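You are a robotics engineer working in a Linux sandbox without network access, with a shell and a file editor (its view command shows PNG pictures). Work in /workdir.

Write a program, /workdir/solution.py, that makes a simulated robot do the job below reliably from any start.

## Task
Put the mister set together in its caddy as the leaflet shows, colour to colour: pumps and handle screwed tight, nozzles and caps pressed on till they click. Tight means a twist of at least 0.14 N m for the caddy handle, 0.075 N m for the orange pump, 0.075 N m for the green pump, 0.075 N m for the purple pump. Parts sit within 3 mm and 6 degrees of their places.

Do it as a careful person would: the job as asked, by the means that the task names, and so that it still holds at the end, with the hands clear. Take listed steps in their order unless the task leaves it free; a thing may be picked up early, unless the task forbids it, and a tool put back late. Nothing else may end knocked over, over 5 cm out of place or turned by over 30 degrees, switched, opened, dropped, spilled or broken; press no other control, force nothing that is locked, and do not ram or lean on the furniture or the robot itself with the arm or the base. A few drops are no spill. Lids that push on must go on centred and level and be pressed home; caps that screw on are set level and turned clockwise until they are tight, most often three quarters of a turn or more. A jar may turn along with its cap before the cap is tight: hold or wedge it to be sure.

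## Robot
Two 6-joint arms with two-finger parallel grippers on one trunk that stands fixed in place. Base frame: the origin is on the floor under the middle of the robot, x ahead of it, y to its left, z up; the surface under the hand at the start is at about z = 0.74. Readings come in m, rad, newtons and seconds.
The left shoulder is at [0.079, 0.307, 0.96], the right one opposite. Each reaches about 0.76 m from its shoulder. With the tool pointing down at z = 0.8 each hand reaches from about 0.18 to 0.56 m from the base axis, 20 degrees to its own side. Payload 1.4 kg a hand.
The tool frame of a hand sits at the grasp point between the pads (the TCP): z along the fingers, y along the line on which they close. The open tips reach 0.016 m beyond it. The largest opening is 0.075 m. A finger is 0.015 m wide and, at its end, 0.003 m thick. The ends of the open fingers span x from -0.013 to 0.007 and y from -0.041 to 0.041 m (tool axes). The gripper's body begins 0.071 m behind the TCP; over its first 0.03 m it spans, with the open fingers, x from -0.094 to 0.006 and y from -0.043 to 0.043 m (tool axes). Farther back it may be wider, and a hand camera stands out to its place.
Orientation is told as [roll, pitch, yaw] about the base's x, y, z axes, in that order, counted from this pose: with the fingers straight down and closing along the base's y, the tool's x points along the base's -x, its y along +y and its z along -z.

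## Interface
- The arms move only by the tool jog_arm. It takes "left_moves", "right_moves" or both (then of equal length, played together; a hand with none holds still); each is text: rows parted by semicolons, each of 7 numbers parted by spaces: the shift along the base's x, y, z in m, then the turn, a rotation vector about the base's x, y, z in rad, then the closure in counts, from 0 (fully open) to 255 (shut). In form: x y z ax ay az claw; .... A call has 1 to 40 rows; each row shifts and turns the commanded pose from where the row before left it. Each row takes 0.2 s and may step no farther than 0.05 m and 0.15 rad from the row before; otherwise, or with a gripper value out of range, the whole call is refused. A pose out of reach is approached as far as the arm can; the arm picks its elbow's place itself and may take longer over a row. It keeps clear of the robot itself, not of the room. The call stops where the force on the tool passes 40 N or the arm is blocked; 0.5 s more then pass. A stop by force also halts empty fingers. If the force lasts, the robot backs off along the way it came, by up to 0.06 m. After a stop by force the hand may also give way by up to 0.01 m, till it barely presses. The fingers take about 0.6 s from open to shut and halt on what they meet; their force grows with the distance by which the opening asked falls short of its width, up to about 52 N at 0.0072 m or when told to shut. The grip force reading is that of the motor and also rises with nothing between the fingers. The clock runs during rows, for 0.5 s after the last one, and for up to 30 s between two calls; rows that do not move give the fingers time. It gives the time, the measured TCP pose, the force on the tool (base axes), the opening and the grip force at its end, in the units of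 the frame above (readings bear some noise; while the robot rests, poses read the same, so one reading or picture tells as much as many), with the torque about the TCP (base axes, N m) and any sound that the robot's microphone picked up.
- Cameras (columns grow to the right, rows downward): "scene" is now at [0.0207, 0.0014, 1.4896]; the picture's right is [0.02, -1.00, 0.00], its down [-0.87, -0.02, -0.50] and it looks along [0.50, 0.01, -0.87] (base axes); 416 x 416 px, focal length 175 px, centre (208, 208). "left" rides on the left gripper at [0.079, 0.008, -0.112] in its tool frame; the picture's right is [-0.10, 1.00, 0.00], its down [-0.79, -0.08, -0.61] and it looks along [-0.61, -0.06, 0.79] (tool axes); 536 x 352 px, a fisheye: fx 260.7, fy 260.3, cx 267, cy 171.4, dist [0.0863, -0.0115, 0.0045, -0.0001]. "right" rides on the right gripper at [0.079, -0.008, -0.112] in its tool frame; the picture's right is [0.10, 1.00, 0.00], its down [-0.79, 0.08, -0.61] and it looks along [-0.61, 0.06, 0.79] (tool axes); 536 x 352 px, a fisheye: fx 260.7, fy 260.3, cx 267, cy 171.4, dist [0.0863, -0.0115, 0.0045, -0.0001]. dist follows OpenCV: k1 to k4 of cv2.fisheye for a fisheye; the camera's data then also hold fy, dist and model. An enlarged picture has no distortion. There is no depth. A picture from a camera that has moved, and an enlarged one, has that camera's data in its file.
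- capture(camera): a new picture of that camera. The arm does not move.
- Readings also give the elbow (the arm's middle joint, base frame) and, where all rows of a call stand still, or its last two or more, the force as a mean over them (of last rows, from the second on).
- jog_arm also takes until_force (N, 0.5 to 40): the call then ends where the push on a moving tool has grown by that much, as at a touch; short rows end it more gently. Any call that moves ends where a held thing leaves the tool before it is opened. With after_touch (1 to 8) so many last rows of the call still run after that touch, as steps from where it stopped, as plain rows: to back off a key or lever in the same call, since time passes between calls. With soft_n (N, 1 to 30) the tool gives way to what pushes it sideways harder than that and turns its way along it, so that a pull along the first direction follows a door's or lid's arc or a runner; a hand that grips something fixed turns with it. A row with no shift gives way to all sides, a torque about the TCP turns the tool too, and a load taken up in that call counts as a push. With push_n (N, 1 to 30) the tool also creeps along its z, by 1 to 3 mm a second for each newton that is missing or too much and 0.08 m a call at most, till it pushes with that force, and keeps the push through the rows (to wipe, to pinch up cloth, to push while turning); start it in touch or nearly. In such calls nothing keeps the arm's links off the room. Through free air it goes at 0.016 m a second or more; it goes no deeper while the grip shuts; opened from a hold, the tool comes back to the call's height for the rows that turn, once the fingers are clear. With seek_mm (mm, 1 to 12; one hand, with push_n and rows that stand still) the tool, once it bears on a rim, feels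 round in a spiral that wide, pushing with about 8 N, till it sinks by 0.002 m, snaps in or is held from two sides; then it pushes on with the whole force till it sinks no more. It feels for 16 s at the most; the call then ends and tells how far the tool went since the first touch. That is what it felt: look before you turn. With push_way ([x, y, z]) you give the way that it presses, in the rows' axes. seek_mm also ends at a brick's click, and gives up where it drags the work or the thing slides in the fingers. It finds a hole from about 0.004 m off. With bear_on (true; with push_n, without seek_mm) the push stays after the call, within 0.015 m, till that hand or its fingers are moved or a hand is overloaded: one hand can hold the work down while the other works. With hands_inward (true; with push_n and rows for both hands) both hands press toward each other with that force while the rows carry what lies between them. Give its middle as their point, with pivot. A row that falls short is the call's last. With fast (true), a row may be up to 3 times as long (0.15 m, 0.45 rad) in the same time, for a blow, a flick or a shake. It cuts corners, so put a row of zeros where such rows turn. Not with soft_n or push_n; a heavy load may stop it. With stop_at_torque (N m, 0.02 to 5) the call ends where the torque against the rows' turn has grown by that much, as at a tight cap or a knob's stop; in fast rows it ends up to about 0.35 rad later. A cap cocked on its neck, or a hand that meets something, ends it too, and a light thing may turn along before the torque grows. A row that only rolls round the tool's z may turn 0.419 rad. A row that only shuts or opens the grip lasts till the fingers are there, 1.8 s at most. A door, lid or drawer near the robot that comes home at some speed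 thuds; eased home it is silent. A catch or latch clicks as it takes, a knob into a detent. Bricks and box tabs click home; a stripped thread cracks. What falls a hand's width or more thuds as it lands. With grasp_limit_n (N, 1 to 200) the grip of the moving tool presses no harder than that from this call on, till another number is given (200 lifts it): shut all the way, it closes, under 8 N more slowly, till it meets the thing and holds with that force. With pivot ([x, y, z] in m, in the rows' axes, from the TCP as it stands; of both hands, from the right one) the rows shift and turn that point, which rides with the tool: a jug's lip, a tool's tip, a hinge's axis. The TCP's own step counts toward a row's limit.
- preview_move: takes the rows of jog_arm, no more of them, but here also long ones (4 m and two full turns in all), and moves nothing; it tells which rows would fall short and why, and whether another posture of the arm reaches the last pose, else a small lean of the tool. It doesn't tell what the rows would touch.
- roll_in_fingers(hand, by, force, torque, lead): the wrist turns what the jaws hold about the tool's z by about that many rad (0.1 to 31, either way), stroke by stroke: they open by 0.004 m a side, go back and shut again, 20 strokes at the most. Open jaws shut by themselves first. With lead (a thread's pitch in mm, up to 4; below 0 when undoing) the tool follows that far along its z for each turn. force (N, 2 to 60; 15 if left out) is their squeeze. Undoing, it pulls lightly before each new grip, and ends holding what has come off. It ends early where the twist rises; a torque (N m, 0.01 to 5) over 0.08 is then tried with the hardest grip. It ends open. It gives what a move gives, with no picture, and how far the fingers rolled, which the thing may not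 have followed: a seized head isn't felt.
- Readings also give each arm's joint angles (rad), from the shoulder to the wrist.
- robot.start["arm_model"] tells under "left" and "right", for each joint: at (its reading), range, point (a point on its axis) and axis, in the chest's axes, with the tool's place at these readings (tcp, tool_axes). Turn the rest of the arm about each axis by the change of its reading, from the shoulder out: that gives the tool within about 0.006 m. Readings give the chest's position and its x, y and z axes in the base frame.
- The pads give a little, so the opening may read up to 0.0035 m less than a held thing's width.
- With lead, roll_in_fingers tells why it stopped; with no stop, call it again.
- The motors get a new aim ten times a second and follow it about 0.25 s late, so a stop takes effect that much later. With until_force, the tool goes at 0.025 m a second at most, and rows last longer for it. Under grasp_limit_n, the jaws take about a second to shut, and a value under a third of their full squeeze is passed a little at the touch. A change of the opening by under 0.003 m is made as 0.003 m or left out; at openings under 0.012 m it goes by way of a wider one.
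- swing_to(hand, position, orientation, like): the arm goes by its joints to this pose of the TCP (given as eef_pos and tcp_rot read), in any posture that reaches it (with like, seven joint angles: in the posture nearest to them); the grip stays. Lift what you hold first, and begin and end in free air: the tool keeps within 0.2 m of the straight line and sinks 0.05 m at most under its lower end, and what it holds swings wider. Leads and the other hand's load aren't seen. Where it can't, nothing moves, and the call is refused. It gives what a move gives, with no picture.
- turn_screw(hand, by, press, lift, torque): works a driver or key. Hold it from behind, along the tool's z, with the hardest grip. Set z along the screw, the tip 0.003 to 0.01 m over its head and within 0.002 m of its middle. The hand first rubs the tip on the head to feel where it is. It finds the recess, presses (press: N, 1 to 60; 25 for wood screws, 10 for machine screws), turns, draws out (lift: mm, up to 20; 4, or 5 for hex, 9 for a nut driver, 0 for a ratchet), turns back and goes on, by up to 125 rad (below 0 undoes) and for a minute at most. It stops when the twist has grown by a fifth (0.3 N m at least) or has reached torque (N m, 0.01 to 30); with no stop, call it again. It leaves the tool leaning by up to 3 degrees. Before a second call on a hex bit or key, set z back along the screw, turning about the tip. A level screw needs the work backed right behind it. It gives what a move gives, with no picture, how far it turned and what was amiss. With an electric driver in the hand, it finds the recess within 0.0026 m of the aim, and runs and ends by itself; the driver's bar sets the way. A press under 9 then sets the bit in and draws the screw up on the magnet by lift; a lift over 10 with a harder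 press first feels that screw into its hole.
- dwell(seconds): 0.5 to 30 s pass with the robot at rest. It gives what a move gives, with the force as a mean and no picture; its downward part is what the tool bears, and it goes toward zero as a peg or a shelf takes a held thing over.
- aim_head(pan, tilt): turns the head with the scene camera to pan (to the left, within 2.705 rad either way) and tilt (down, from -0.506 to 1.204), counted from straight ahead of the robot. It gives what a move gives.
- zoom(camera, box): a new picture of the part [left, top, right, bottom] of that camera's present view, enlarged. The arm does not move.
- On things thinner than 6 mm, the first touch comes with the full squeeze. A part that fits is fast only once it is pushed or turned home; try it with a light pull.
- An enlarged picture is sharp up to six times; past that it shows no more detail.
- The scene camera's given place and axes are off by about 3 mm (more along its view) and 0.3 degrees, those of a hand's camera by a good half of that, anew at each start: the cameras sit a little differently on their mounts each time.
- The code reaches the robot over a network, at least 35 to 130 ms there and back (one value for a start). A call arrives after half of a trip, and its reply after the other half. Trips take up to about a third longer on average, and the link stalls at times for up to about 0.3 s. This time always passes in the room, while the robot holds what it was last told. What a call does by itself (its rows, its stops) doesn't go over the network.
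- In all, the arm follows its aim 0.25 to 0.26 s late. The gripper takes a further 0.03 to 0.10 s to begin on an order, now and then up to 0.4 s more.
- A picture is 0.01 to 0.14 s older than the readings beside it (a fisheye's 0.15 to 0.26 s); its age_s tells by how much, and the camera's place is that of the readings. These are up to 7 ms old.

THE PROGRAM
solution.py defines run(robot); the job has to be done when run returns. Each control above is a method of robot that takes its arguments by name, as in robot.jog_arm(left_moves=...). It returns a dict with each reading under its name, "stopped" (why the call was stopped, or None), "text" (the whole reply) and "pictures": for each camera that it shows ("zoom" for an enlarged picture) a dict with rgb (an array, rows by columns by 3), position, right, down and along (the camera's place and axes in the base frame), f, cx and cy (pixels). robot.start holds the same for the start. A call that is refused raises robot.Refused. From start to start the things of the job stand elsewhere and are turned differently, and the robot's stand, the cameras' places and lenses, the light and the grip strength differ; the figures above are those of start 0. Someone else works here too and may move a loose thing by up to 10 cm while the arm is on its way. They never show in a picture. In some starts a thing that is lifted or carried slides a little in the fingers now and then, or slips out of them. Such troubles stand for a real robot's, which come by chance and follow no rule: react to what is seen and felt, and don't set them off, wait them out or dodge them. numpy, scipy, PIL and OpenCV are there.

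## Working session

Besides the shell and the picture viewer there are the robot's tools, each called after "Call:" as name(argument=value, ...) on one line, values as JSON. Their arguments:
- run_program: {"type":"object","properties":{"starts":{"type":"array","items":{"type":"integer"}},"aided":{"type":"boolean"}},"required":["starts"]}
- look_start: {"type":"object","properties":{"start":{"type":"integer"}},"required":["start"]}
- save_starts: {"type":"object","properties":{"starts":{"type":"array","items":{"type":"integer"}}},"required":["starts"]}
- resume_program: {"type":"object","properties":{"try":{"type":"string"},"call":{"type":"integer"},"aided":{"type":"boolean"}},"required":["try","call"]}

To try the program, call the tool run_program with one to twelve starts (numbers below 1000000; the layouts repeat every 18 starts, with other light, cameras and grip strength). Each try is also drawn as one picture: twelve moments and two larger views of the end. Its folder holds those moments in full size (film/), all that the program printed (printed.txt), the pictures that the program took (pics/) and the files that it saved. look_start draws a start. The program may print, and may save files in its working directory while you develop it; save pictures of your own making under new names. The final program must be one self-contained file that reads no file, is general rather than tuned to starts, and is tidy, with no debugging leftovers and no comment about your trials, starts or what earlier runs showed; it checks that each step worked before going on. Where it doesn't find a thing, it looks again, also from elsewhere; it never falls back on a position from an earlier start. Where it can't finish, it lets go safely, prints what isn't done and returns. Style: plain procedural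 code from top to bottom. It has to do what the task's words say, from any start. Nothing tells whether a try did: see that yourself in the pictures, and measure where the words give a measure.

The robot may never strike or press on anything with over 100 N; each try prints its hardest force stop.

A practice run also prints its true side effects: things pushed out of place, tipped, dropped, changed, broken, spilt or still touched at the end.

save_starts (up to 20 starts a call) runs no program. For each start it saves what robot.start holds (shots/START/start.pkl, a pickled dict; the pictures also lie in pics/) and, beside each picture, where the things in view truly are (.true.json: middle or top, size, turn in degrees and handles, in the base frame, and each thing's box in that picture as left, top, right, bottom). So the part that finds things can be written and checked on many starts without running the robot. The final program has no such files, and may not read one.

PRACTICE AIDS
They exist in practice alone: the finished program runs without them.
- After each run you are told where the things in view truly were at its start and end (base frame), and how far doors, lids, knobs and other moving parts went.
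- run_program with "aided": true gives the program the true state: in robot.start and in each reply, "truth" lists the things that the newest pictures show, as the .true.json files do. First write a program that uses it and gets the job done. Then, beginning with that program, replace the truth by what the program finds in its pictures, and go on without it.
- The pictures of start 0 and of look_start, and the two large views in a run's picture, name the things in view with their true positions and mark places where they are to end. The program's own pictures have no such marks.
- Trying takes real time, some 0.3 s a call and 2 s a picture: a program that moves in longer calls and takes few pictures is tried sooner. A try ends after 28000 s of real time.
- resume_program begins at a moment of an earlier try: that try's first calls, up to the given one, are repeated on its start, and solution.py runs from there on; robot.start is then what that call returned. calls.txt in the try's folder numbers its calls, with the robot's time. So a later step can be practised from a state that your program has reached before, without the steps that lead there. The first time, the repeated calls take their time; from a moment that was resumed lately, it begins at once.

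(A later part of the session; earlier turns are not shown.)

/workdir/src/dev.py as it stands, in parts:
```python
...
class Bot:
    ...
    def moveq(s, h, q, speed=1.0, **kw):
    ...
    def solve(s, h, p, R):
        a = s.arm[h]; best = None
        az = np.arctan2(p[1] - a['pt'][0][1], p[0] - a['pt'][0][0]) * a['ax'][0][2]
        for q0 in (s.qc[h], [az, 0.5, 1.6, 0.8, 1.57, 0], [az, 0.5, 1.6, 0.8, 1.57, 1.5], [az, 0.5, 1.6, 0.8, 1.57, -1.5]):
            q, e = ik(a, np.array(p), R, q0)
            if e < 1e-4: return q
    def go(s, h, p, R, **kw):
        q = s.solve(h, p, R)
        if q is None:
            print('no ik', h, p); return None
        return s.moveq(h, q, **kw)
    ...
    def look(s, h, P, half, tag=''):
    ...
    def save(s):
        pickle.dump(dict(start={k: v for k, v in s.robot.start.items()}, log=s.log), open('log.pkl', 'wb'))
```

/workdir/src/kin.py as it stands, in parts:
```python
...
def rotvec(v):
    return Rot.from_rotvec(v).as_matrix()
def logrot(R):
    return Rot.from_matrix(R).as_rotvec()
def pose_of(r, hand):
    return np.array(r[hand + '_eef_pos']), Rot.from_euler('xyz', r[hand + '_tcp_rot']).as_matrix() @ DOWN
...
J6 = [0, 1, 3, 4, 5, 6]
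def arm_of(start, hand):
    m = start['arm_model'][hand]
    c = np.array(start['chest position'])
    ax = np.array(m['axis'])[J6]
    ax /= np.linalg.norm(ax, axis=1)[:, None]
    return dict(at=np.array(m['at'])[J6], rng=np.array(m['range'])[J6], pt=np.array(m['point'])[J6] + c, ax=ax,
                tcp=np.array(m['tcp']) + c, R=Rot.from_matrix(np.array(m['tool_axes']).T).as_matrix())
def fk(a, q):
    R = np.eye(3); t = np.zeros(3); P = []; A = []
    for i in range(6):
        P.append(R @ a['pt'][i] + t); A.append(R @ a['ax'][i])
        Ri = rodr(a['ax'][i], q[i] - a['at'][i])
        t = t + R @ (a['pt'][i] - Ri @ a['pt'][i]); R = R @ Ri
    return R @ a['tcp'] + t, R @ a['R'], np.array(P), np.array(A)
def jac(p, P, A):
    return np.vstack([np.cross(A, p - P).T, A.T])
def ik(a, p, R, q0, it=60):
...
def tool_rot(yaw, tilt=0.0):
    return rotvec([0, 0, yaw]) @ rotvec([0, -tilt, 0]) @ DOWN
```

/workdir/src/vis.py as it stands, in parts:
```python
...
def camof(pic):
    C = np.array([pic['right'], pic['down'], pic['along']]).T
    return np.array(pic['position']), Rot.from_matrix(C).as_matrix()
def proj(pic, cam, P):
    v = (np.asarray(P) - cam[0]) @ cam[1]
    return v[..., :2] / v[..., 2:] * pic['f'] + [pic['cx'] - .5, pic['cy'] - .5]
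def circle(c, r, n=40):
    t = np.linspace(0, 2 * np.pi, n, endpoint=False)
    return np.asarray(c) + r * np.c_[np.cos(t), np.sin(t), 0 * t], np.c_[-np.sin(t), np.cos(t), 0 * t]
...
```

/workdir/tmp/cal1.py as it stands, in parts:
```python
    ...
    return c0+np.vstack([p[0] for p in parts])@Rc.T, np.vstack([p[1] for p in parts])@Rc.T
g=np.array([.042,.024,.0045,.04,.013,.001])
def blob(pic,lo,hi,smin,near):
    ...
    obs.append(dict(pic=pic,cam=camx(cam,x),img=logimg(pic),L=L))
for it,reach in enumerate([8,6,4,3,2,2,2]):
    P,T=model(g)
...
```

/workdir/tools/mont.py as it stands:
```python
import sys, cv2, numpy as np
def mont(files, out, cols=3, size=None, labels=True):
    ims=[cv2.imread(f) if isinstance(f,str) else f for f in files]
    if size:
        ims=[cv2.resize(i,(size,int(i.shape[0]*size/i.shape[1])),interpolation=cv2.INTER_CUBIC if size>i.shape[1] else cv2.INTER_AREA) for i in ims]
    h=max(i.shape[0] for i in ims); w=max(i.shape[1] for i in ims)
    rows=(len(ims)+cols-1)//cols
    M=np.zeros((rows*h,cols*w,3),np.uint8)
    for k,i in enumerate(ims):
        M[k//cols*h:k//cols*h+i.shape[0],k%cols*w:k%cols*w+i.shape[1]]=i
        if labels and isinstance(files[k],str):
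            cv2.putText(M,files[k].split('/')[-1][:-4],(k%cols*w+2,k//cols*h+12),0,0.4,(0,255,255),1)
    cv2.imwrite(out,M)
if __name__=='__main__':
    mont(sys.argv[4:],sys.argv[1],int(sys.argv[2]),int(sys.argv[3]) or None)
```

View /workdir/tmp/a.png

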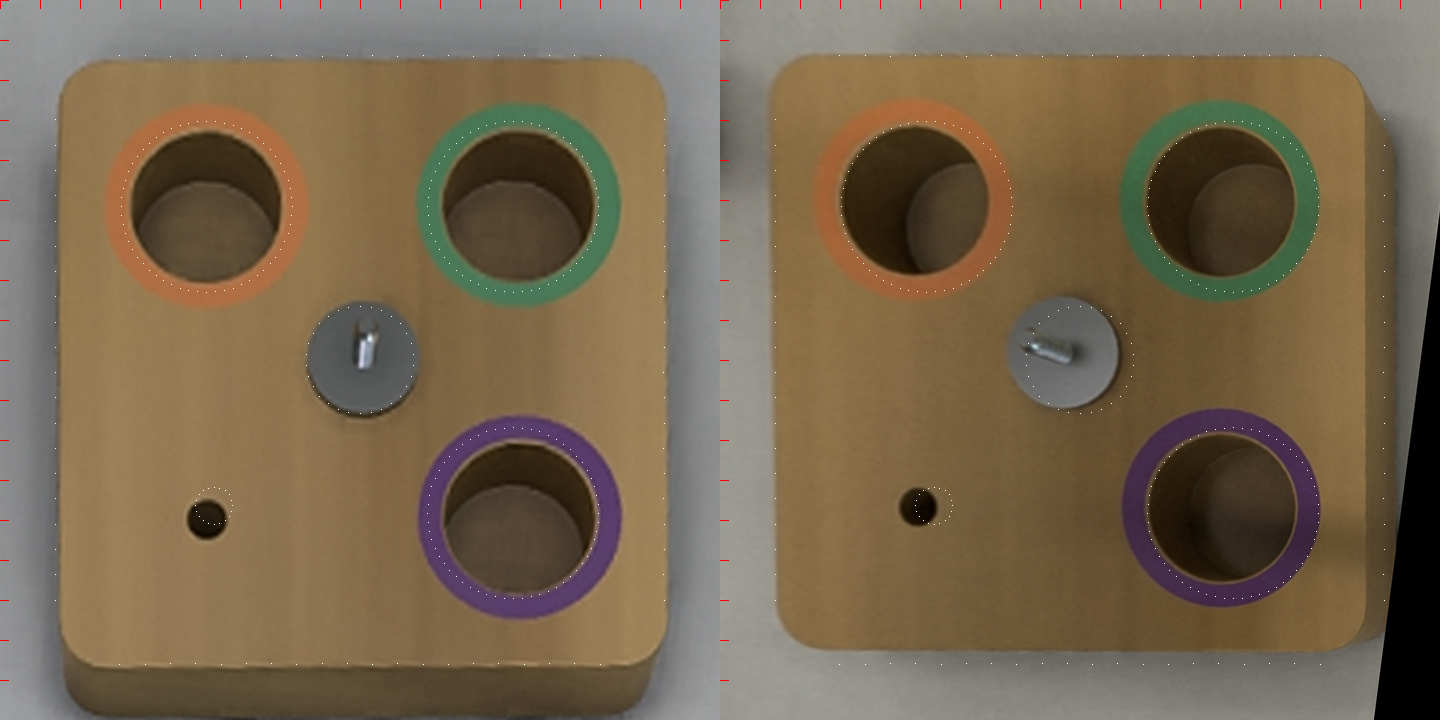

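```bash
cd /workdir; sed -i 's/g=np.array(\[.042,.024,.0045,.04,.013,.001\])/g=np.array([.039,.0256,.005,.039,.014,.001])/; s/enumerate(\[8,6,4,3,2,2,2\])/enumerate([5,4,3,2,2,2])/' tmp/cal1.py; python3 tmp/cal1.py; cat > tmp/cal2.py <<'EOF'
import sys; sys.path[:0]=['src','tools']
from vis import *
import pickle
np.set_printoptions(linewidth=200,suppress=True,precision=2)
st=pickle.load(open('shots/0/start.pkl','rb'))
O=pickle.load(open('tmp/cal.pkl','rb'))
def gravity(a,q):
    p,R,P,A=fk(a,q)
    com=[(P[1]+P[2])/2,(P[2]+P[3])/2,(P[3]+P[4])/2,P[5]+R@[0,0,0.02]]
    m=[1.4,1.0,.8,.8]; first=[1,2,3,5]
    t=np.zeros(6)
    for c,mm,f in zip(com,m,first):
        t[:f+1]+=(np.cross(c-P[:f+1],[0,0,-9.8*mm])*A[:f+1]).sum(1)
    return t
for h in ('right','left'):
    a=arm_of(st,h); data=[]
    for cam,qc,r,c0,c1,cov in O:
        if cam!=h: continue
        p,R=pose_of(r,h); q=ik(a,p,R,np.array(r[h+'_joint angles'])[J6])[0]
        data.append((q,qc[h],R.T@(c0[0]-p),R.T@c0[1],c1,cov,gravity(a,q)))
    mt=np.mean([d[2] for d in data],0); mR=Rot.from_matrix([d[3] for d in data]).mean().as_matrix()
    print(h,mt*1000,mR)
    def res(x,use,full=False):
        out=[]; x=x*use
        for q,qc,_,_,c1,cov,g in data:
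            q1=q+x[:6]+x[6:12]*g+x[12:18]*np.tanh((qc-q)/0.004)
            p,R=fk(a,q1)[:2]
            cp=p+R@(mt+x[18:21]); cR=R@rotvec(x[21:24])@mR
            B=rotvec(x[27:30]); c=np.array([.485,-.008,.764])
            cp=B@(cp-c)+c+x[24:27]; cR=B@cR
            dr=logrot(cR@c1[1].T)
            out.append(np.r_[(cp-c1[0]+np.cross(dr,c-cp))*1000,np.degrees(dr)*2])
        return np.array(out) if full else np.r_[np.ravel(out),x*3]
    for name,idx in (('off',[*range(6)]),('off+mount+base',[*range(6),*range(18,30)]),('+grav',[*range(12),*range(18,30)]),('+play',range(30))):
        use=np.zeros(30); use[list(idx)]=1
        x=least_squares(res,np.zeros(30),args=(use,)).x*use
        print(name,'rms',np.sqrt((res(x,use,True)**2).mean(0))/[1,1,1,2,2,2]); print('   ',x.reshape(5,6)*1000)
    print(np.array([d[6] for d in data]).mean(0),np.array([d[6] for d in data]).std(0))
EOF
python3 tmp/cal2.py
```

```text
[39.1091 25.3899  4.3974 39.0617 13.9416  1.9155] 0.29240805781489726
[39.0529 25.3721  4.6462 39.0754 14.0659  1.8891] 0.2378947339770718
[39.0418 25.3691  4.6529 39.0888 14.0701  1.8813] 0.19200552695123319
[39.0374 25.368   4.6524 39.0861 14.0698  1.8744] 0.14663825999268093
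[39.0342 25.3676  4.6523 39.0857 14.0692  1.8703] 0.14495169798983626
[39.0327 25.3669  4.6522 39.0906 14.0714  1.8714] 0.14314631311729636
[0.98 0.97 0.98 0.98 0.96 0.93 0.97 1.   0.98 0.96 0.97 0.98 0.99 0.95 1.   0.96 0.98 0.98 0.99 0.94 0.96 1.   0.95 0.98 0.98 1.   1.   0.99 0.93 0.98 0.98 0.99 1.   1.   0.95 0.95 0.99 0.92 0.99
 0.96 0.99 0.97 1.   0.97 0.99]
scene [ 0.9  0.7 -0.5] [ 0.12  0.01 -0.21]
right [-3.6 -4.  -5.5] [ 0.77 -0.92  1.21]
right [-2.3 -3.6 -4.2] [ 0.5  -0.27  1.24]
right [-1.4 -3.6 -3.9] [ 0.31 -0.15  1.23]
right [-5.9  0.2 -3.2] [ 0.36 -0.73  1.36]
right [-0.2 -1.4 -2.1] [ 0.17 -1.36  1.32]
right [-1.5 -4.1 -4.9] [ 0.52 -0.93  1.24]
right [-0.3 -0.6 -2.9] [ 0.39 -1.07  1.33]
right [-6.3 -0.9 -3.1] [ 0.53 -0.85  1.46]
right [-4.7  0.5 -4.5] [0.   0.11 1.05]
right [  79.06   -7.34 -112.54] [[ 0.1  -0.79 -0.61]
 [ 1.    0.08  0.06]
 [-0.   -0.61  0.79]]
off rms [1.64 1.7  1.12 0.18 0.45 0.17]
    [[  0.1  -10.25  29.58 -26.33 -10.25 -22.64]
 [  0.     0.     0.     0.     0.     0.  ]
 [  0.     0.     0.     0.     0.     0.  ]
 [  0.     0.     0.     0.     0.     0.  ]
 [  0.     0.     0.    -0.     0.     0.  ]]
off+mount+base rms [0.48 0.65 0.39 0.14 0.12 0.13]
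    [[ -3.54   2.19  15.91 -31.45 -17.57 -13.23]
 [  0.    -0.    -0.     0.     0.     0.  ]
 [ -0.    -0.    -0.    -0.     0.    -0.  ]
 [  3.01  -1.34   1.94   1.07  -0.12 -13.09]
 [ -3.31  -2.28   3.51  -6.07  -4.68  -3.52]]
+grav rms [0.46 0.64 0.28 0.14 0.12 0.13]
    [[ -3.83 -18.42  39.47 -26.79 -18.22 -13.45]
 [  0.     0.71  -4.44   9.64   0.44  -0.03]
 [ -0.    -0.    -0.     0.     0.     0.  ]
 [  3.04  -1.44   2.04   1.17  -0.35 -13.29]
 [ -2.93  -2.07  -2.39  -9.23  -0.74  -3.81]]
+play rms [0.25 0.32 0.24 0.14 0.11 0.07]
    [[ -4.41   1.88  14.45 -24.93 -17.08 -14.14]
 [ -0.     0.5   -1.71   7.86  14.68   0.  ]
 [ -2.91  -0.52  -0.13   0.01  -0.35  -0.8 ]
 [  2.87  -1.39  -0.1    1.    -0.64 -13.99]
 [ -2.72  -1.39   1.29  -2.95  -7.6   -4.61]]
[ 0.   10.63  5.6   0.5   0.01 -0.  ] [0.   1.44 0.12 0.15 0.08 0.  ]
left [  78.22    8.32 -112.8 ] [[-0.1  -0.79 -0.61]
 [ 1.   -0.08 -0.06]
 [-0.   -0.61  0.79]]
off rms [1.15 1.97 0.96 0.22 0.45 0.12]
    [[-15.81 -18.58  47.23 -34.95 -42.6   32.34]
 [  0.     0.     0.     0.     0.     0.  ]
 [  0.     0.     0.     0.     0.     0.  ]
 [  0.     0.     0.    -0.     0.     0.  ]
 [  0.     0.     0.     0.     0.     0.  ]]
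off+mount+base rms [0.55 0.74 0.3  0.14 0.11 0.11]
    [[ -7.59  -9.53  10.89 -19.81 -42.4   18.34]
 [ -0.    -0.     0.     0.    -0.    -0.  ]
 [  0.    -0.     0.    -0.    -0.     0.  ]
 [  2.4   -3.35   1.97  -0.98   1.22 -17.91]
 [ -2.71   8.69  -4.3   11.29   0.67   4.74]]
+grav rms [0.57 0.69 0.25 0.14 0.12 0.12]
    [[ -7.53   3.48  49.9  -20.3  -40.59  18.11]
 [ -0.    -0.07  -7.94   6.26  15.4    0.02]
 [ -0.     0.    -0.    -0.    -0.    -0.  ]
 [  2.48  -3.29   3.56  -0.8    0.85 -17.69]
 [ -2.5    7.87   1.67   4.26  -6.05   4.94]]
+play rms [0.34 0.27 0.25 0.11 0.11 0.06]
    [[ -8.23  21.8   16.19 -23.83 -40.74  17.7 ]
 [ -0.    -0.09  -1.08  -0.79  31.76   0.01]
 [ -3.35  -0.39  -0.2    0.02  -1.16  -1.24]
 [  2.4   -3.22   1.3   -0.41  -0.27 -17.28]
 [  0.36   6.02   9.57  -4.82 -18.16   5.52]]
[ 0.   10.18  5.6   0.54 -0.07 -0.  ] [0.   1.12 0.07 0.09 0.11 0.  ]
```

```bash
cd /workdir
cat > solution.py <<'EOF'
import sys; sys.path.insert(0, '/workdir/src')
from dev import *
def run(robot):
    b = Bot(robot)
    T = {t['name']: np.array(t['centre']) for t in robot.start['truth']}
    T['orange pump'] = np.array([.52, -.453, .753]); T['purple pump'] = np.array([.563, -.38, .753]); T['refill funnel'] = np.array([0.461, -0.332, 0.813])
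    def view(h, P, yaw, tilt, dist, half, tag, dy=-0.15, up=0.93):
        R = tool_rot(yaw, tilt); C = R @ b.mount[h][1]
        d = C @ np.array([0, dy, 1]); d /= np.linalg.norm(d)
        p = P - d * dist - R @ b.mount[h][0]
        if b.go(h, [p[0], p[1], max(up, p[2])], R) is None: return
        if b.go(h, p, R) is not None:
            b.r = robot.dwell(seconds=0.5); b.look(h, P, half, tag)
        b.go(h, [p[0], p[1], max(up, p[2])], R)
    b.go('right', [0.25, -0.5, 1.0], tool_rot(-0.8))
    b.go('left', [0.25, 0.5, 1.0], tool_rot(0.8))
    view('left', T['green bottle'], -0.7, 0.6, 0.23, 0.055, 'bottle', dy=0.0, up=0.96) if False else None
    view('right', T['orange bottle'], 0.5, 0.7, 0.22, 0.058, 'bottle', dy=0.0)
    view('right', T['orange bottle'] + [0, 0, 0.035], 0.5, 0.3, 0.19, 0.03, 'neck', dy=-0.1)
    view('right', np.array([.485, -.008, .772]), 0.5, 0.5, 0.18, 0.025, 'stud', dy=0.0)
    view('right', T['orange cap'], 0.9, 0.6, 0.19, 0.028, 'cap', dy=0.0)
    view('right', T['orange nozzle'], 0.3, 0.6, 0.19, 0.02, 'nozzle', dy=0.0)
    view('right', T['green pump'], 0.0, 0.0, 0.19, 0.055, 'pump', dy=-0.4)
    view('right', T['green pump'], 0.8, 0.0, 0.19, 0.055, 'pump', dy=-0.4)
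    view('right', T['refill funnel'], 0.0, 0.75, 0.20, 0.035, 'funnel', dy=0.0)
    view('right', T['refill funnel'], 0.3, 0.1, 0.20, 0.035, 'funnel', dy=-0.2)
    view('right', T['purple pump'], 0.0, 0.1, 0.24, 0.06, 'pump', dy=-0.4)
    view('right', T['caddy handle'], 1.3, 0.6, 0.27, 0.09, 'handle', dy=0.0)
    b.look('right', T['caddy handle'], 0.3, 'x')
    b.go('right', [0.3, -0.1, 1.0], tool_rot(np.pi / 2, 0.95))
    for yaw, claw in ((0, 0), (np.pi / 2 - 0.1, 0), (-np.pi / 2 + 0.1, 255)):
        b.claw['left'] = claw
        b.go('left', [0.33, 0.27, 0.96], tool_rot(yaw))
        b.r = robot.dwell(seconds=0.5)
        b.look('right', np.array([0.33, 0.27, 1.04]), 0.16, 'gripper')
    b.go('left', [0.25, 0.5, 1.0], tool_rot(0.8))
    b.look('left', b.cam('left')[0] + b.cam('left')[1][:, 2] * 0.14, 0.04, 'shut')
    b.save()
EOF
```

```text
(no output)
```

Call:
run_program(starts=[0], aided=true)

```text
start 0: the program ran to its end; ended at 77 s after 60 calls; force stops 0; side effects: none; picture: runs/005_start0/film.png
truly, at the start (base frame, m): bamboo caddy middle [0.485, -0.008, 0.76], turned -175.0 degrees; orange bottle middle [0.542, 0.135, 0.782], turned 167.0 degrees; green bottle middle [0.446, 0.251, 0.782], turned 158.0 degrees; purple bottle middle [0.431, 0.403, 0.782], turned -9.0 degrees; refill funnel middle [0.461, -0.332, 0.813], turned -158.0 degrees; caddy handle middle [0.313, 0.251, 0.812], turned -164.0 degrees; orange pump middle [0.52, -0.453, 0.753], turned -14.0 degrees; orange nozzle middle [0.391, -0.151, 0.747], turned -151.0 degrees; orange cap middle [0.365, 0.131, 0.754], turned -11.0 degrees; green pump middle [0.373, -0.296, 0.752], turned -130.0 degrees; green nozzle middle [0.346, 0.044, 0.747],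 turned 33.0 degrees; green cap middle [0.353, 0.189, 0.754], turned -174.0 degrees; purple pump middle [0.563, -0.38, 0.753], turned -179.0 degrees; purple nozzle middle [0.534, -0.159, 0.747], turned 21.0 degrees; purple cap middle [0.288, 0.333, 0.754], turned 92.0 degrees; soap box middle [0.415, 0.485, 0.748], turned -84.0 degrees
truly, at the end (base frame, m): bamboo caddy middle [0.485, -0.008, 0.76], turned -175.0 degrees; orange bottle middle [0.542, 0.135, 0.782], turned 167.0 degrees; green bottle middle [0.446, 0.251, 0.782], turned 158.0 degrees; purple bottle middle [0.431, 0.403, 0.782], turned -9.0 degrees; refill funnel middle [0.461, -0.332, 0.813], turned -158.0 degrees; caddy handle middle [0.313, 0.251, 0.812], turned -164.0 degrees; orange nozzle middle [0.391, -0.151, 0.747], turned -151.0 degrees; orange cap middle [0.365, 0.131, 0.754], turned -11.0 degrees; green pump middle [0.373, -0.296, 0.752], turned -130.0 degrees; green nozzle middle [0.346, 0.044, 0.747], turned 33.0 degrees; green cap middle [0.353, 0.189, 0.754], turned -174.0 degrees; purple pump middle [0.563, -0.38, 0.753], turned -179.0 degrees; purple nozzle middle [0.534, -0.159, 0.747], turned 21.0 degrees; purple cap middle [0.288, 0.333, 0.754], turned 92.0 degrees; soap box middle [0.415, 0.485, 0.748], turned -84.0 degrees; pink mailer right inner wall middle [0.405, 0.606, 0.741], turned to 0.0 degrees (shut 90.0, open 0.0)
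truly, parts that move: pink mailer right inner wall turns from 90 (shut) to 0 (open) degrees: 0 at the start, 0 to 0 on the way, 0 at the end
no ik right [np.float64(0.5131880144105732), np.float64(0.11615543937023251), 0.93]
no ik right [np.float64(0.5649204773191467), np.float64(-0.37946800738197717), 0.93]
```

```bash
cd /workdir; d=$(ls -d runs/*|tail -1); python3 tools/mont.py tmp/a.png 4 400 $(ls $d/pics/*_zoom.png)
```

```text
(no output)
```

View /workdir/tmp/a.png

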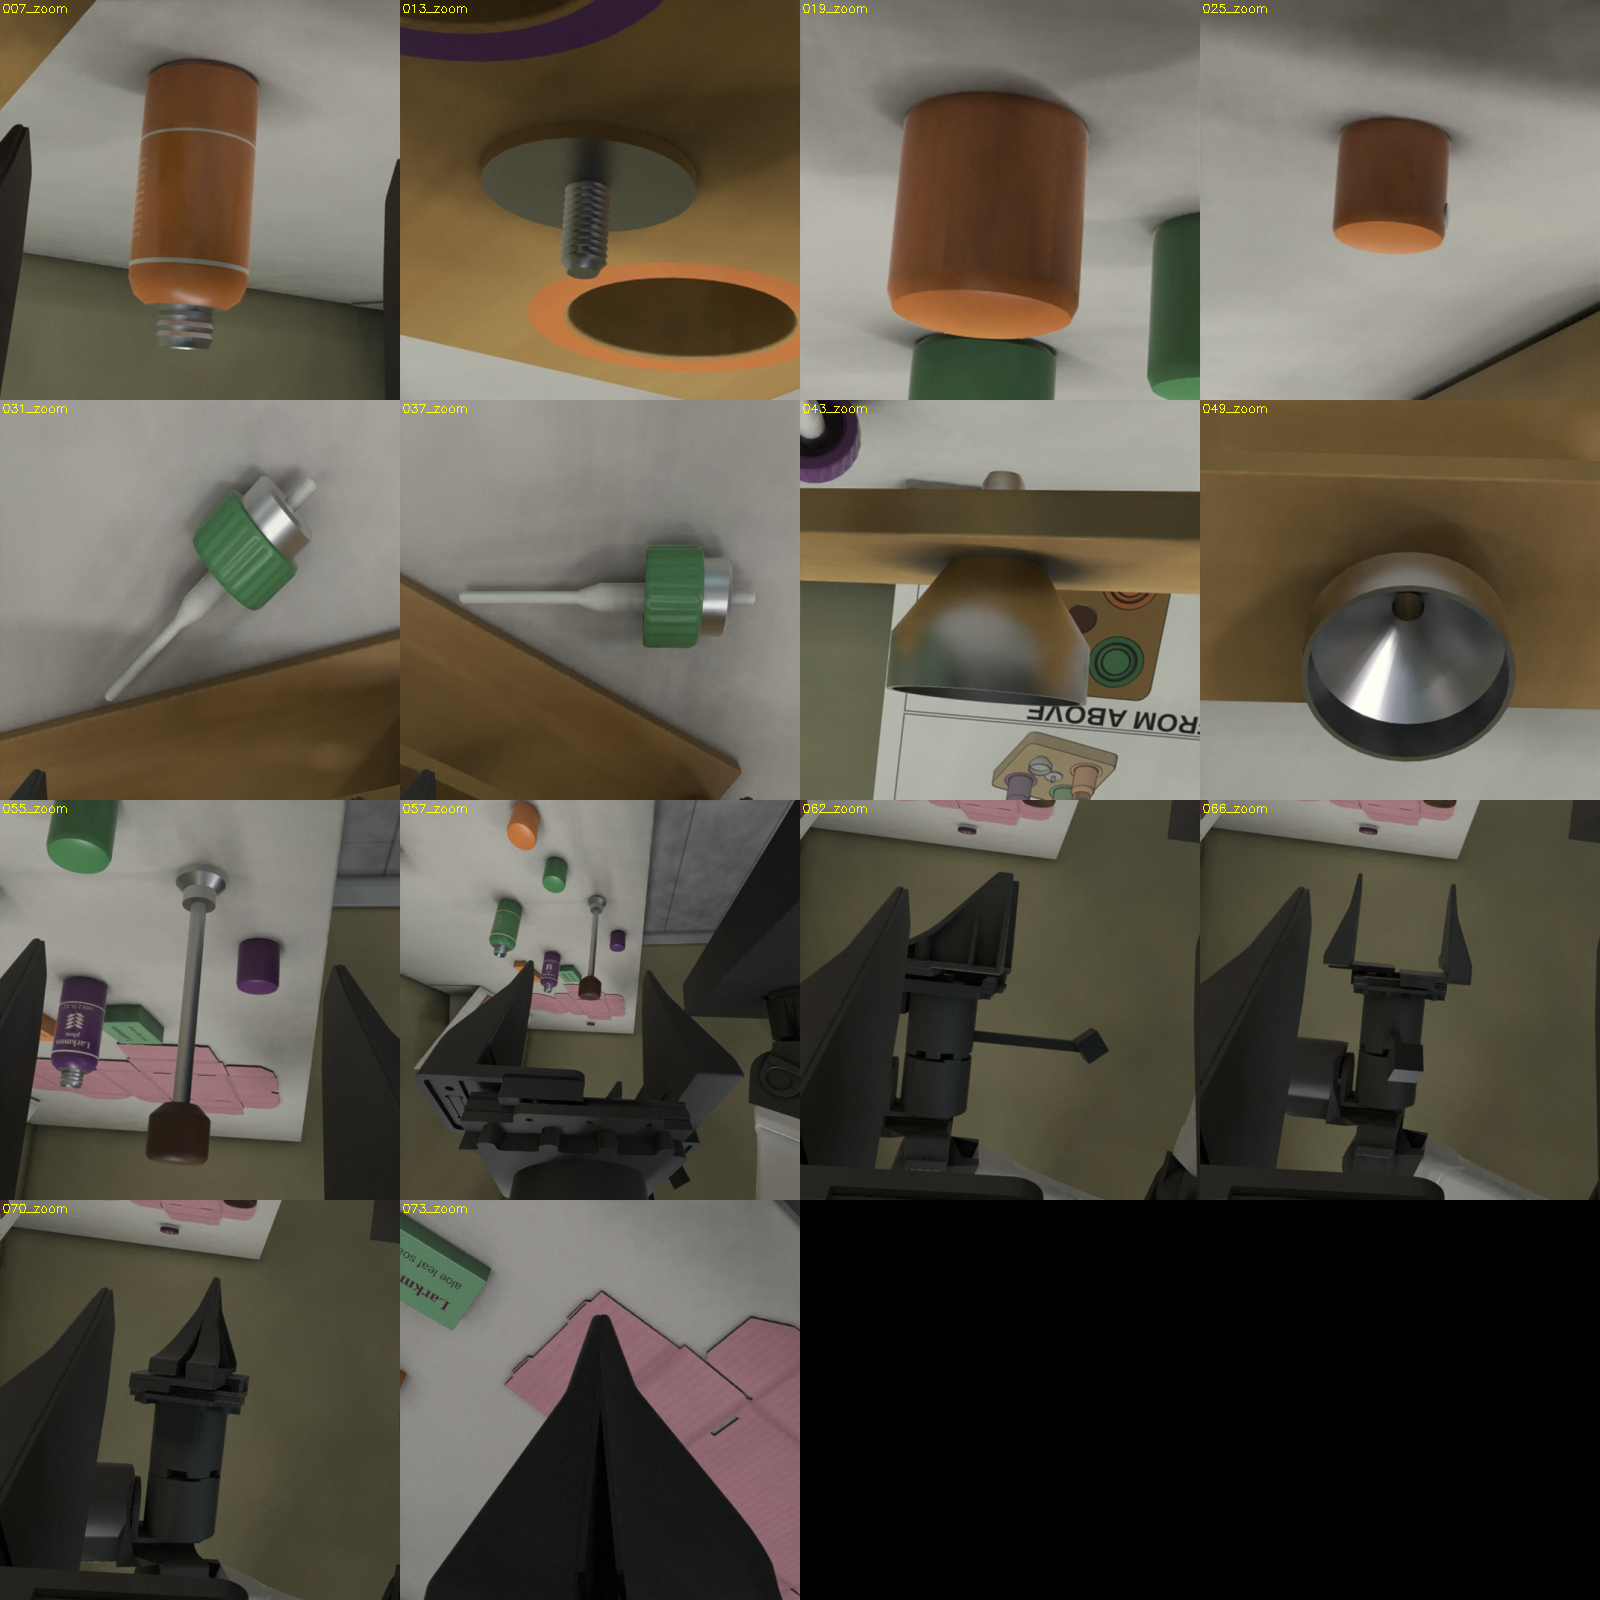

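```bash
cd /workdir; cat > tmp/prof.py <<'EOF'
import sys; sys.path[:0]=['src','tools']
from vis import *
from mont import mont
import pickle
D=pickle.load(open('runs/005_start0/log.pkl','rb')); st=D['start']
X={'right':np.array([-3.54,2.19,15.91,-31.45,-17.57,-13.23,3.01,-1.34,1.94,1.07,-0.12,-13.09,-3.31,-2.28,3.51,-6.07,-4.68,-3.52])/1000,
   'left':np.array([-7.59,-9.53,10.89,-19.81,-42.4,18.34,2.4,-3.35,1.97,-0.98,1.22,-17.91,-2.71,8.69,-4.3,11.29,0.67,4.74])/1000}
def tool(r,h):
    a=arm_of(st,h); x=X[h]
    p,R=pose_of(r,h); q=ik(a,p,R,np.array(r[h+'_joint angles'])[J6])[0]
    p,R=fk(a,q+x[:6])[:2]; B=rotvec(x[15:]); c=np.array([.485,-.008,.764])
    return B@(p-c)+c+x[12:15],B@R
def truecam(L):
    h=L['cam']; x=X[h]; p,R=pose_of(L['r'],h); c0=camof(L['pic']); mt=R.T@(c0[0]-p); mR=R.T@c0[1]
    p,R=tool(L['r'],h)
    return p+R@(mt+x[6:9]),R@rotvec(x[9:12])@mR
def rect(L,o,ex,ez,xr,zr,s,step=5,gain=1.2):
    cam=truecam(L); xs=np.arange(xr[0],xr[1],1/s); zs=np.arange(zr[1],zr[0],-1/s)
    P=o+(xs[None,:,None]*ex+zs[:,None,None]*ez)/1000
    uv=proj(L['pic'],cam,P).astype(np.float32); im=cv2.remap(L['pic']['rgb'][...,::-1].copy(),uv[...,0],uv[...,1],cv2.INTER_CUBIC)
    im=np.clip(im*gain,0,255).astype(np.uint8)
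    for z in range(-300,300,step):
        for x in range(-300,300,step):
            if zr[0]<z<zr[1] and xr[0]<x<xr[1]: cv2.circle(im,(int((x-xr[0])*s),int((zr[1]-z)*s)),1,(0,255,255) if x*z else (0,0,255),-1)
        if z%(2*step)==0:
            cv2.putText(im,str(z),(0,int((zr[1]-z)*s)+4),0,.4,(255,255,0)); cv2.putText(im,str(z),(int((z-xr[0])*s)-8,10),0,.4,(255,255,0))
    return im
def side(L,o,xr,zr,s,**k):
    o=np.array(o); d=o-truecam(L)[0]; ex=np.cross(d,[0,0,1]); ex/=np.linalg.norm(ex)
    return rect(L,o,ex,np.array([0,0,1.]),xr,zr,s,**k)
if __name__=='__main__':
    G=D['log']
    ims=[side(G[0],[.542,.135,.74],(-25,25),(-5,92),7),side(G[2],[.365,.131,.74],(-20,20),(-5,35),8.5),side(G[3],[.391,-.151,.74],(-15,15),(-5,20),12),side(G[1],[.485,-.008,.74],(-20,20),(15,50),8.5),
     side(G[6],[.461,-.332,.793],(-25,25),(-5,48),7),side(G[8],[.313,.251,.74],(-25,25),(-5,150),4.4)]
    d=np.array([np.cos(np.radians(-130)),np.sin(np.radians(-130)),0])
    for cand in (G[5],):
        cam=truecam(cand); uv=np.array([[460*1.34,597*1.34-536],[755*1.34,597*1.34-536]])-[536,0]
        ray=np.c_[(uv-[cand['pic']['cx'],cand['pic']['cy']])/cand['pic']['f'],[1,1]]@cam[1].T
        E=cam[0]+ray*((np.array([.7505,.755])-cam[0][2])/ray[:,2])[:,None]; d=E[1]-E[0]; print(E,np.linalg.norm(d)); d/=np.linalg.norm(d)
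        ex=np.cross(E[0]-cam[0],d); ex/=np.linalg.norm(ex)
        ims.append(rect(cand,E[0],ex,d,(-25,25),(-5,92),7))
    H=max(i.shape[0] for i in ims)
    pad=lambda i,h:np.pad(i,((0,h-i.shape[0]),(0,0),(0,0)))
    def col(a,b):
        w=max(a.shape[1],b.shape[1]); return np.vstack([np.pad(i,((0,0),(0,w-i.shape[1]),(0,0))) for i in (a,b)])
    cols=[ims[0],col(ims[1],ims[2]),col(ims[3],ims[4]),ims[5],ims[6]]; H=max(i.shape[0] for i in cols)
    cv2.imwrite('tmp/a.png',np.hstack([pad(i,H) for i in cols]))
    ims=[]
    for L,ax in zip(G[10:13],(0,1,1)):
        p,R=tool(L['r'],'left'); ims.append(rect(L,p+R@([0,0,0] if ax==0 else [0,0,0]),R[:,ax],-R[:,2],(-130,130),(-30,260),2,step=10,gain=2.5))
    cv2.imwrite('tmp/b.png',np.hstack(ims))
EOF
python3 tmp/prof.py
```

```text
[[ 0.40282871 -0.32379323  0.7505    ]
 [ 0.33451465 -0.27208623  0.755     ]] 0.08579437418072826
```

View /workdir/tmp/a.png

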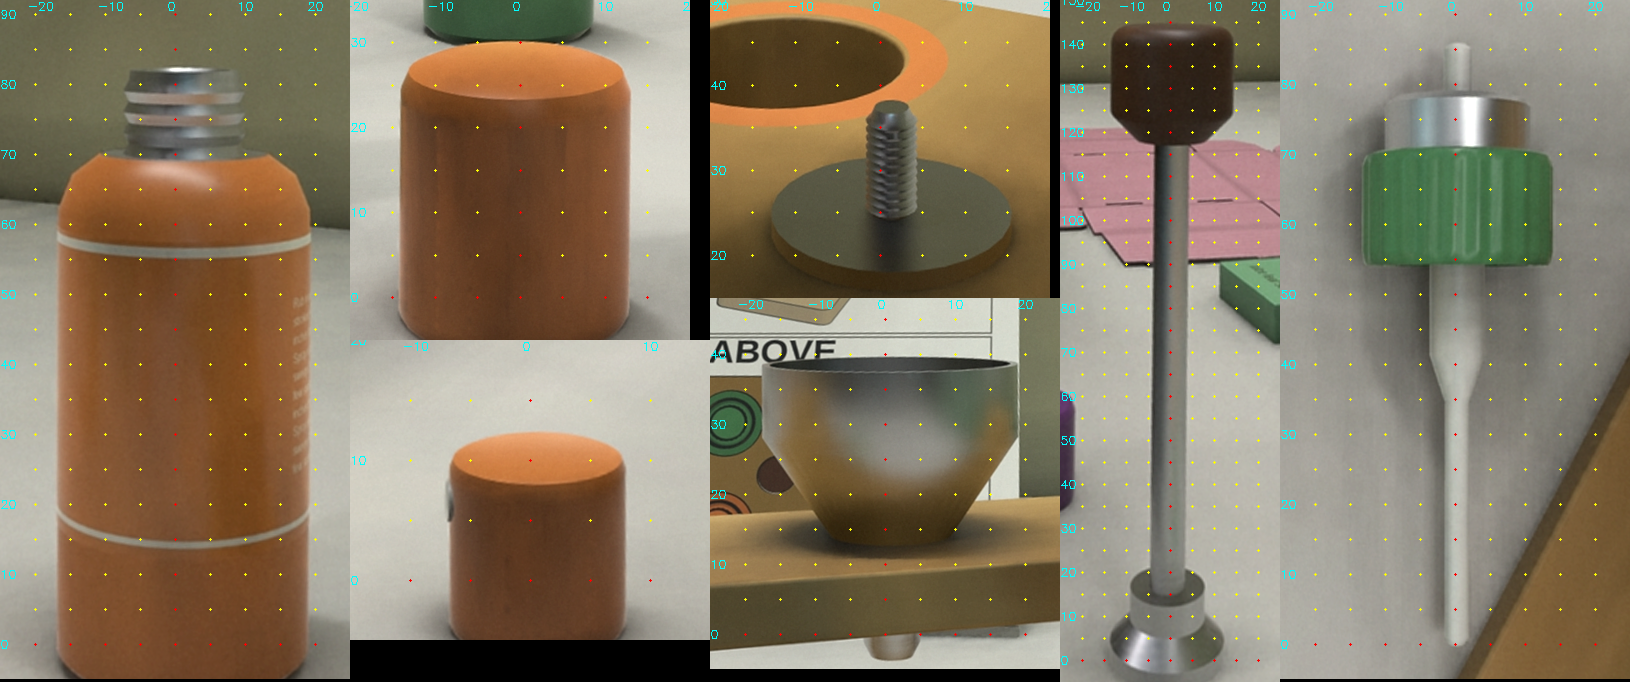

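View /workdir/tmp/b.png

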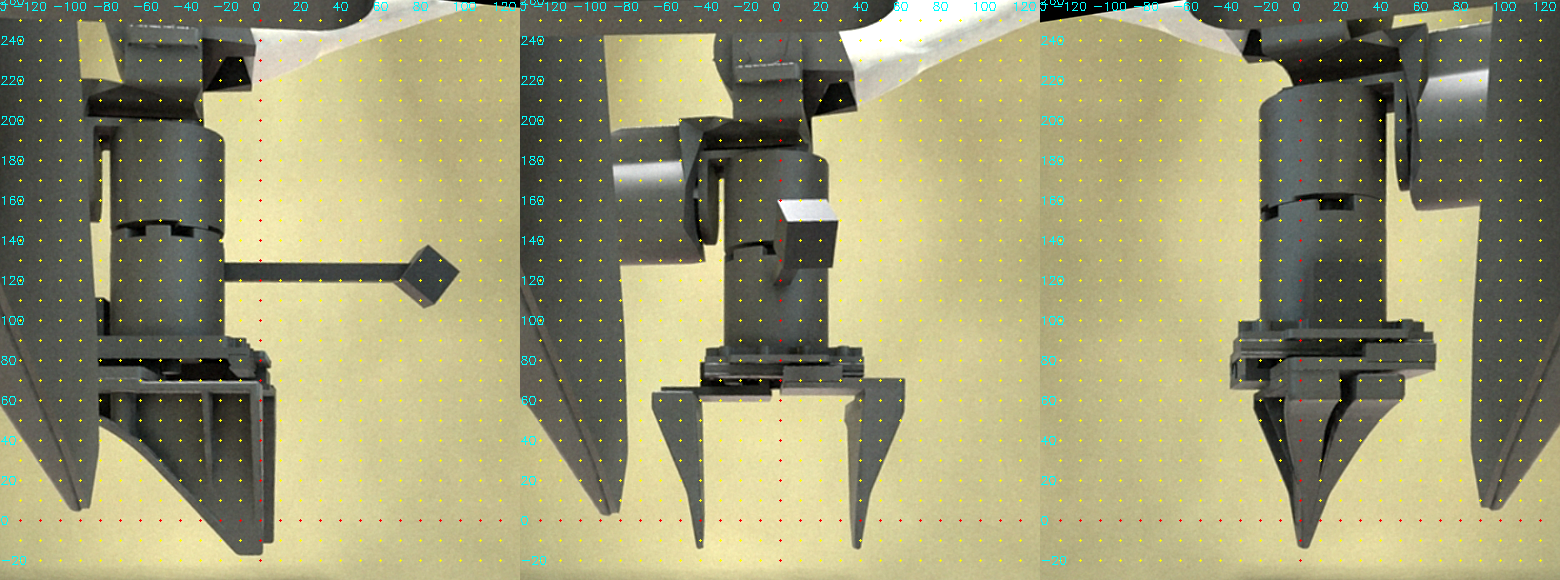

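```bash
cd /workdir
cat > tmp/an.py <<'EOF'
import sys; sys.path.insert(0,'src')
from kin import *
import pickle
np.set_printoptions(linewidth=200,suppress=True,precision=3)
s=pickle.load(open('shots/0/start.pkl','rb'))
log=pickle.load(open('runs/003_start0/log.pkl','rb'))
a=arm_of(s,'right')
E=[];T=[]
for h,p,R,r in log[2:]:
    q=np.array(r[h+'_joint angles'])[J6]
    qc,e=ik(a,p,R,q); pm,Rm,P,A=fk(a,q)
    E.append(q-qc); T.append(jac(pm,P,A).T@np.r_[r[h+'_ft_force'],r[h+'_moment']])
E=np.array(E);T=np.array(T)
for j in range(6):
    c=np.polyfit(E[:,j],T[:,j],1); print(j,c,np.std(T[:,j]-np.polyval(c,E[:,j])),E[:,j].std())
D=pickle.load(open('runs/004_start0/log.pkl','rb'))
for h in ('right','left'):
    a=arm_of(s,h);E=[];T=[];S=[];last=None
    for L in D['log']:
        if L['cam']!=h: continue
        r=L['r']; q=np.array(r[h+'_joint angles'])[J6]; pm,Rm,P,A=fk(a,q)
        if last is not None: E.append(q-L['qc'][h]); T.append(jac(pm,P,A).T@np.r_[r[h+'_ft_force'],r[h+'_moment']]); S.append(np.sign(q-last))
        last=q
    E=np.array(E);T=np.array(T);S=np.array(S)
    for j in range(6):
        c=np.polyfit(E[:,j],T[:,j],1); d=np.polyfit(S[:,j],E[:,j],1); d2=np.polyfit(S[:,j],T[:,j],1)
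        print(h,j,c,np.std(T[:,j]-np.polyval(c,E[:,j])).round(3),'band',d*1000,np.std(E[:,j]-np.polyval(d,S[:,j]))*1000,'tq',d2, np.std(T[:,j]-np.polyval(d2,S[:,j])))
EOF
python3 tmp/an.py
```

```text
0 [15.499 -0.025] 0.22210880013904682 0.003015200685938714
1 [-12.838   0.156] 0.3299312597779247 0.011068988077894583
2 [68.444 -0.342] 0.346577615312062 0.010511830323981513
3 [-79.848  -0.264] 0.321350609740731 0.0061739952064059096
4 [1928.263    7.146] 0.10505453554113618 1.108701843094059e-05
5 [ 5.621 -0.014] 0.030999664788513834 0.005492700437720196
right 0 [19.161 -0.012] 0.356 band [-3.953  1.412] 1.7149792285091188 tq [-0.098  0.014] 0.35202925635615473
right 1 [-30.071   0.136] 0.368 band [-12.173   1.842] 5.621546143400634 tq [0.355 0.081] 0.41484300094247634
right 2 [75.012  0.176] 0.478 band [-9.623 -1.631] 6.0082499252489745 tq [-0.921  0.06 ] 0.32291690157083247
right 3 [-58.105   0.049] 0.467 band [-8.291  0.109] 4.532621340909755 tq [0.64  0.037] 0.33284411102839945
right 4 [-0.396  0.014] 0.111 band [-7.69   0.923] 2.9266027713020186 tq [0.005 0.013] 0.1112379368103138
right 5 [ 1.36  -0.034] 0.092 band [-7.164  0.604] 2.587633472553508 tq [-0.013 -0.033] 0.09146574520688827
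left 0 [52.55  -0.086] 0.32 band [-4.203 -0.551] 0.9720451998645949 tq [-0.227 -0.117] 0.3194692509462961
left 1 [-12.277   0.202] 0.252 band [-12.835  -0.036] 4.569426522801783 tq [0.157 0.203] 0.25847305759072975
left 2 [55.54  -0.056] 0.427 band [-9.714  2.182] 4.33440245071677 tq [-0.692  0.053] 0.23028797098607712
left 3 [-39.148   0.08 ] 0.484 band [-6.093  0.272] 4.393088663024967 tq [0.369 0.07 ] 0.4361568831151179
left 4 [-5.524 -0.001] 0.114 band [-7.433 -1.75 ] 2.5731239277687106 tq [0.053 0.01 ] 0.10983773917481877
left 5 [ 2.334 -0.015] 0.083 band [-5.475 -0.816] 2.1840077507806286 tq [-0.017 -0.018] 0.08265583596209576
```

```bash
cd /workdir; cat > solution.py <<'EOF'
import sys; sys.path.insert(0, '/workdir/src')
from dev import *
def run(robot):
    b = Bot(robot); h = 'right'; a = b.arm[h]
    out = open('out.txt', 'w'); rec = []
    def qm():
        p, R = pose_of(b.r, h); q = b.q(h); p1, R1, P, A = fk(a, q); J = jac(p1, P, A)
        W = np.r_[[1 / 1e-4] * 3, [1 / 5e-4] * 3]
        return q + np.linalg.lstsq(np.vstack([J * W[:, None], np.eye(6) / 1e-3]), np.r_[np.r_[p - p1, logrot(R @ R1.T)] * W, np.zeros(6)], rcond=None)[0]
    def note(tag):
        rec.append((tag, b.qc[h].copy(), qm(), {k: v for k, v in b.r.items() if k not in ('pictures', 'text')}, b.r['text'] if b.r['stopped'] or 'push' in tag else ''))
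    b.claw[h] = 255
    band = np.array([3.8, 11, 10, 7, 6, 6]) / 1000; bias = np.zeros(6)
    rng = np.random.default_rng(0)
    b.go(h, [0.33, -0.1, 0.87], tool_rot(0.5))
    for trial in range(14):
        p = np.array([0.35, -0.1, 0.86]) + rng.uniform(-0.05, 0.05, 3) if trial % 2 == 0 else p + rng.uniform(-0.004, 0.004, 3)
        R = tool_rot(0.5 + rng.uniform(-0.5, 0.5)) if trial % 2 == 0 else R
        qt = b.solve(h, p, R); errs = []
        for it in range(6):
            q0 = qm(); s = np.clip((qt - q0) / 0.0008, -1, 1)
            b.moveq(h, qt - bias + 0.85 * band * s, speed=0.5)
            q1 = qm(); note('settle')
            bias += (q1 - qt) * np.where(np.abs(s) > 0.99, 0.5 if it == 0 and trial % 2 == 0 else 1.0, 0)
            errs.append(np.linalg.norm(pose_of(b.r, h)[0] - fk(a, qt)[0]) * 1000)
        print(trial, np.round(errs, 1), (bias * 1000).round(1), file=out)
    p = np.array([0.34, -0.07, 0.77]); R = tool_rot(0.6)
    for yaw in (0.6, 2.1):
        R = tool_rot(yaw)
        b.go(h, p + [0, 0, 0.03], R); b.go(h, p, R, speed=0.3); note('above')
        for k in range(11):
            b.go(h, p - [0, 0, 0.005 * (k + 1)], R); note('press')
            if b.r['stopped'] or b.r[h + '_ft_force'][2] > 28: break
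        b.go(h, p, R, speed=0.3); note('back')
    R = tool_rot(0.6)
    b.go(h, p + [0, 0, 0.01], R); b.go(h, p, R); note('above')
    b.r = robot.jog_arm(right_moves=';'.join(['0 0 -0.004 0 0 0 255'] * 10), until_force=6); note('until')
    b.r = robot.jog_arm(right_moves='0 0 0 0 0 0 255'); note('zero')
    b.r = robot.jog_arm(right_moves=';'.join(['0 0 0 0 0 0 255'] * 10), push_n=20); note('push')
    b.r = robot.jog_arm(right_moves='0 0 0 0 0 0 255'); note('zero')
    b.r = robot.jog_arm(right_moves='0 0 0.02 0 0 0 255;0 0 0.02 0 0 0 255'); note('up')
    pickle.dump(rec, open('rec.pkl', 'wb')); out.close()
EOF
cat > tmp/an.py <<'EOF'
import sys,glob; sys.path.insert(0,'src')
from kin import *
import pickle
np.set_printoptions(linewidth=200,suppress=True,precision=1)
s=pickle.load(open('shots/0/start.pkl','rb')); a=arm_of(s,'right')
d=sorted(glob.glob('runs/*'))[-1]; print(open(d+'/out.txt').read())
for tag,qc,q,r,t in pickle.load(open(d+'/rec.pkl','rb')):
    if tag=='settle': continue
    p,R,P,A=fk(a,q); pc,Rc=fk(a,qc)[:2]
    print(tag,r['t'],'c',(pc[2]*1000).round(0),'p',p*1000,'e',((q-qc)*1000).round(0),'F',r['right_ft_force'],'tq',(jac(p,P,A).T@np.r_[r['right_ft_force'],r['right_moment']]),r['stopped'] or '')
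    if t: print('    ',[l for l in t.split('\n') if not l.startswith(('left','right','chest','head','t:'))])
EOF
```

```text
(no output)
```

Call:
run_program(starts=[0])

```text
start 0: the program ran to its end; ended at 114 s after 120 calls; force stops 0; side effects: none; picture: runs/006_start0/film.png
truly, at the start (base frame, m): bamboo caddy middle [0.485, -0.008, 0.76], turned -175.0 degrees; orange bottle middle [0.542, 0.135, 0.782], turned 167.0 degrees; green bottle middle [0.446, 0.251, 0.782], turned 158.0 degrees; purple bottle middle [0.431, 0.403, 0.782], turned -9.0 degrees; refill funnel middle [0.461, -0.332, 0.813], turned -158.0 degrees; caddy handle middle [0.313, 0.251, 0.812], turned -164.0 degrees; orange pump middle [0.52, -0.453, 0.753], turned -14.0 degrees; orange nozzle middle [0.391, -0.151, 0.747], turned -151.0 degrees; orange cap middle [0.365, 0.131, 0.754], turned -11.0 degrees; green pump middle [0.373, -0.296, 0.752], turned -130.0 degrees; green nozzle middle [0.346, 0.044, 0.747], turned 33.0 degrees; green cap middle [0.353, 0.189, 0.754], turned -174.0 degrees; purple pump middle [0.563, -0.38, 0.753], turned -179.0 degrees; purple nozzle middle [0.534, -0.159, 0.747], turned 21.0 degrees; purple cap middle [0.288, 0.333, 0.754], turned 92.0 degrees; soap box middle [0.415, 0.485, 0.748], turned -84.0 degrees
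truly, at the end (base frame, m): bamboo caddy middle [0.485, -0.008, 0.76], turned -175.0 degrees; orange bottle middle [0.542, 0.135, 0.782], turned 167.0 degrees; green bottle middle [0.446, 0.251, 0.782], turned 158.0 degrees; purple bottle middle [0.431, 0.403, 0.782], turned -9.0 degrees; refill funnel middle [0.461, -0.332, 0.813], turned -158.0 degrees; caddy handle middle [0.313, 0.251, 0.812], turned -164.0 degrees; orange nozzle middle [0.391, -0.151, 0.747], turned -151.0 degrees; orange cap middle [0.365, 0.131, 0.754], turned -11.0 degrees; green pump middle [0.373, -0.296, 0.752], turned -130.0 degrees; green nozzle middle [0.346, 0.044, 0.747], turned 33.0 degrees; green cap middle [0.353, 0.189, 0.754], turned -174.0 degrees; purple pump middle [0.563, -0.38, 0.753], turned -179.0 degrees; purple nozzle middle [0.534, -0.159, 0.747], turned 21.0 degrees; purple cap middle [0.288, 0.333, 0.754], turned 92.0 degrees; soap box middle [0.415, 0.485, 0.748], turned -84.0 degrees; pump holder middle [0.451, -0.307, 0.775], turned -68.0 degrees
```

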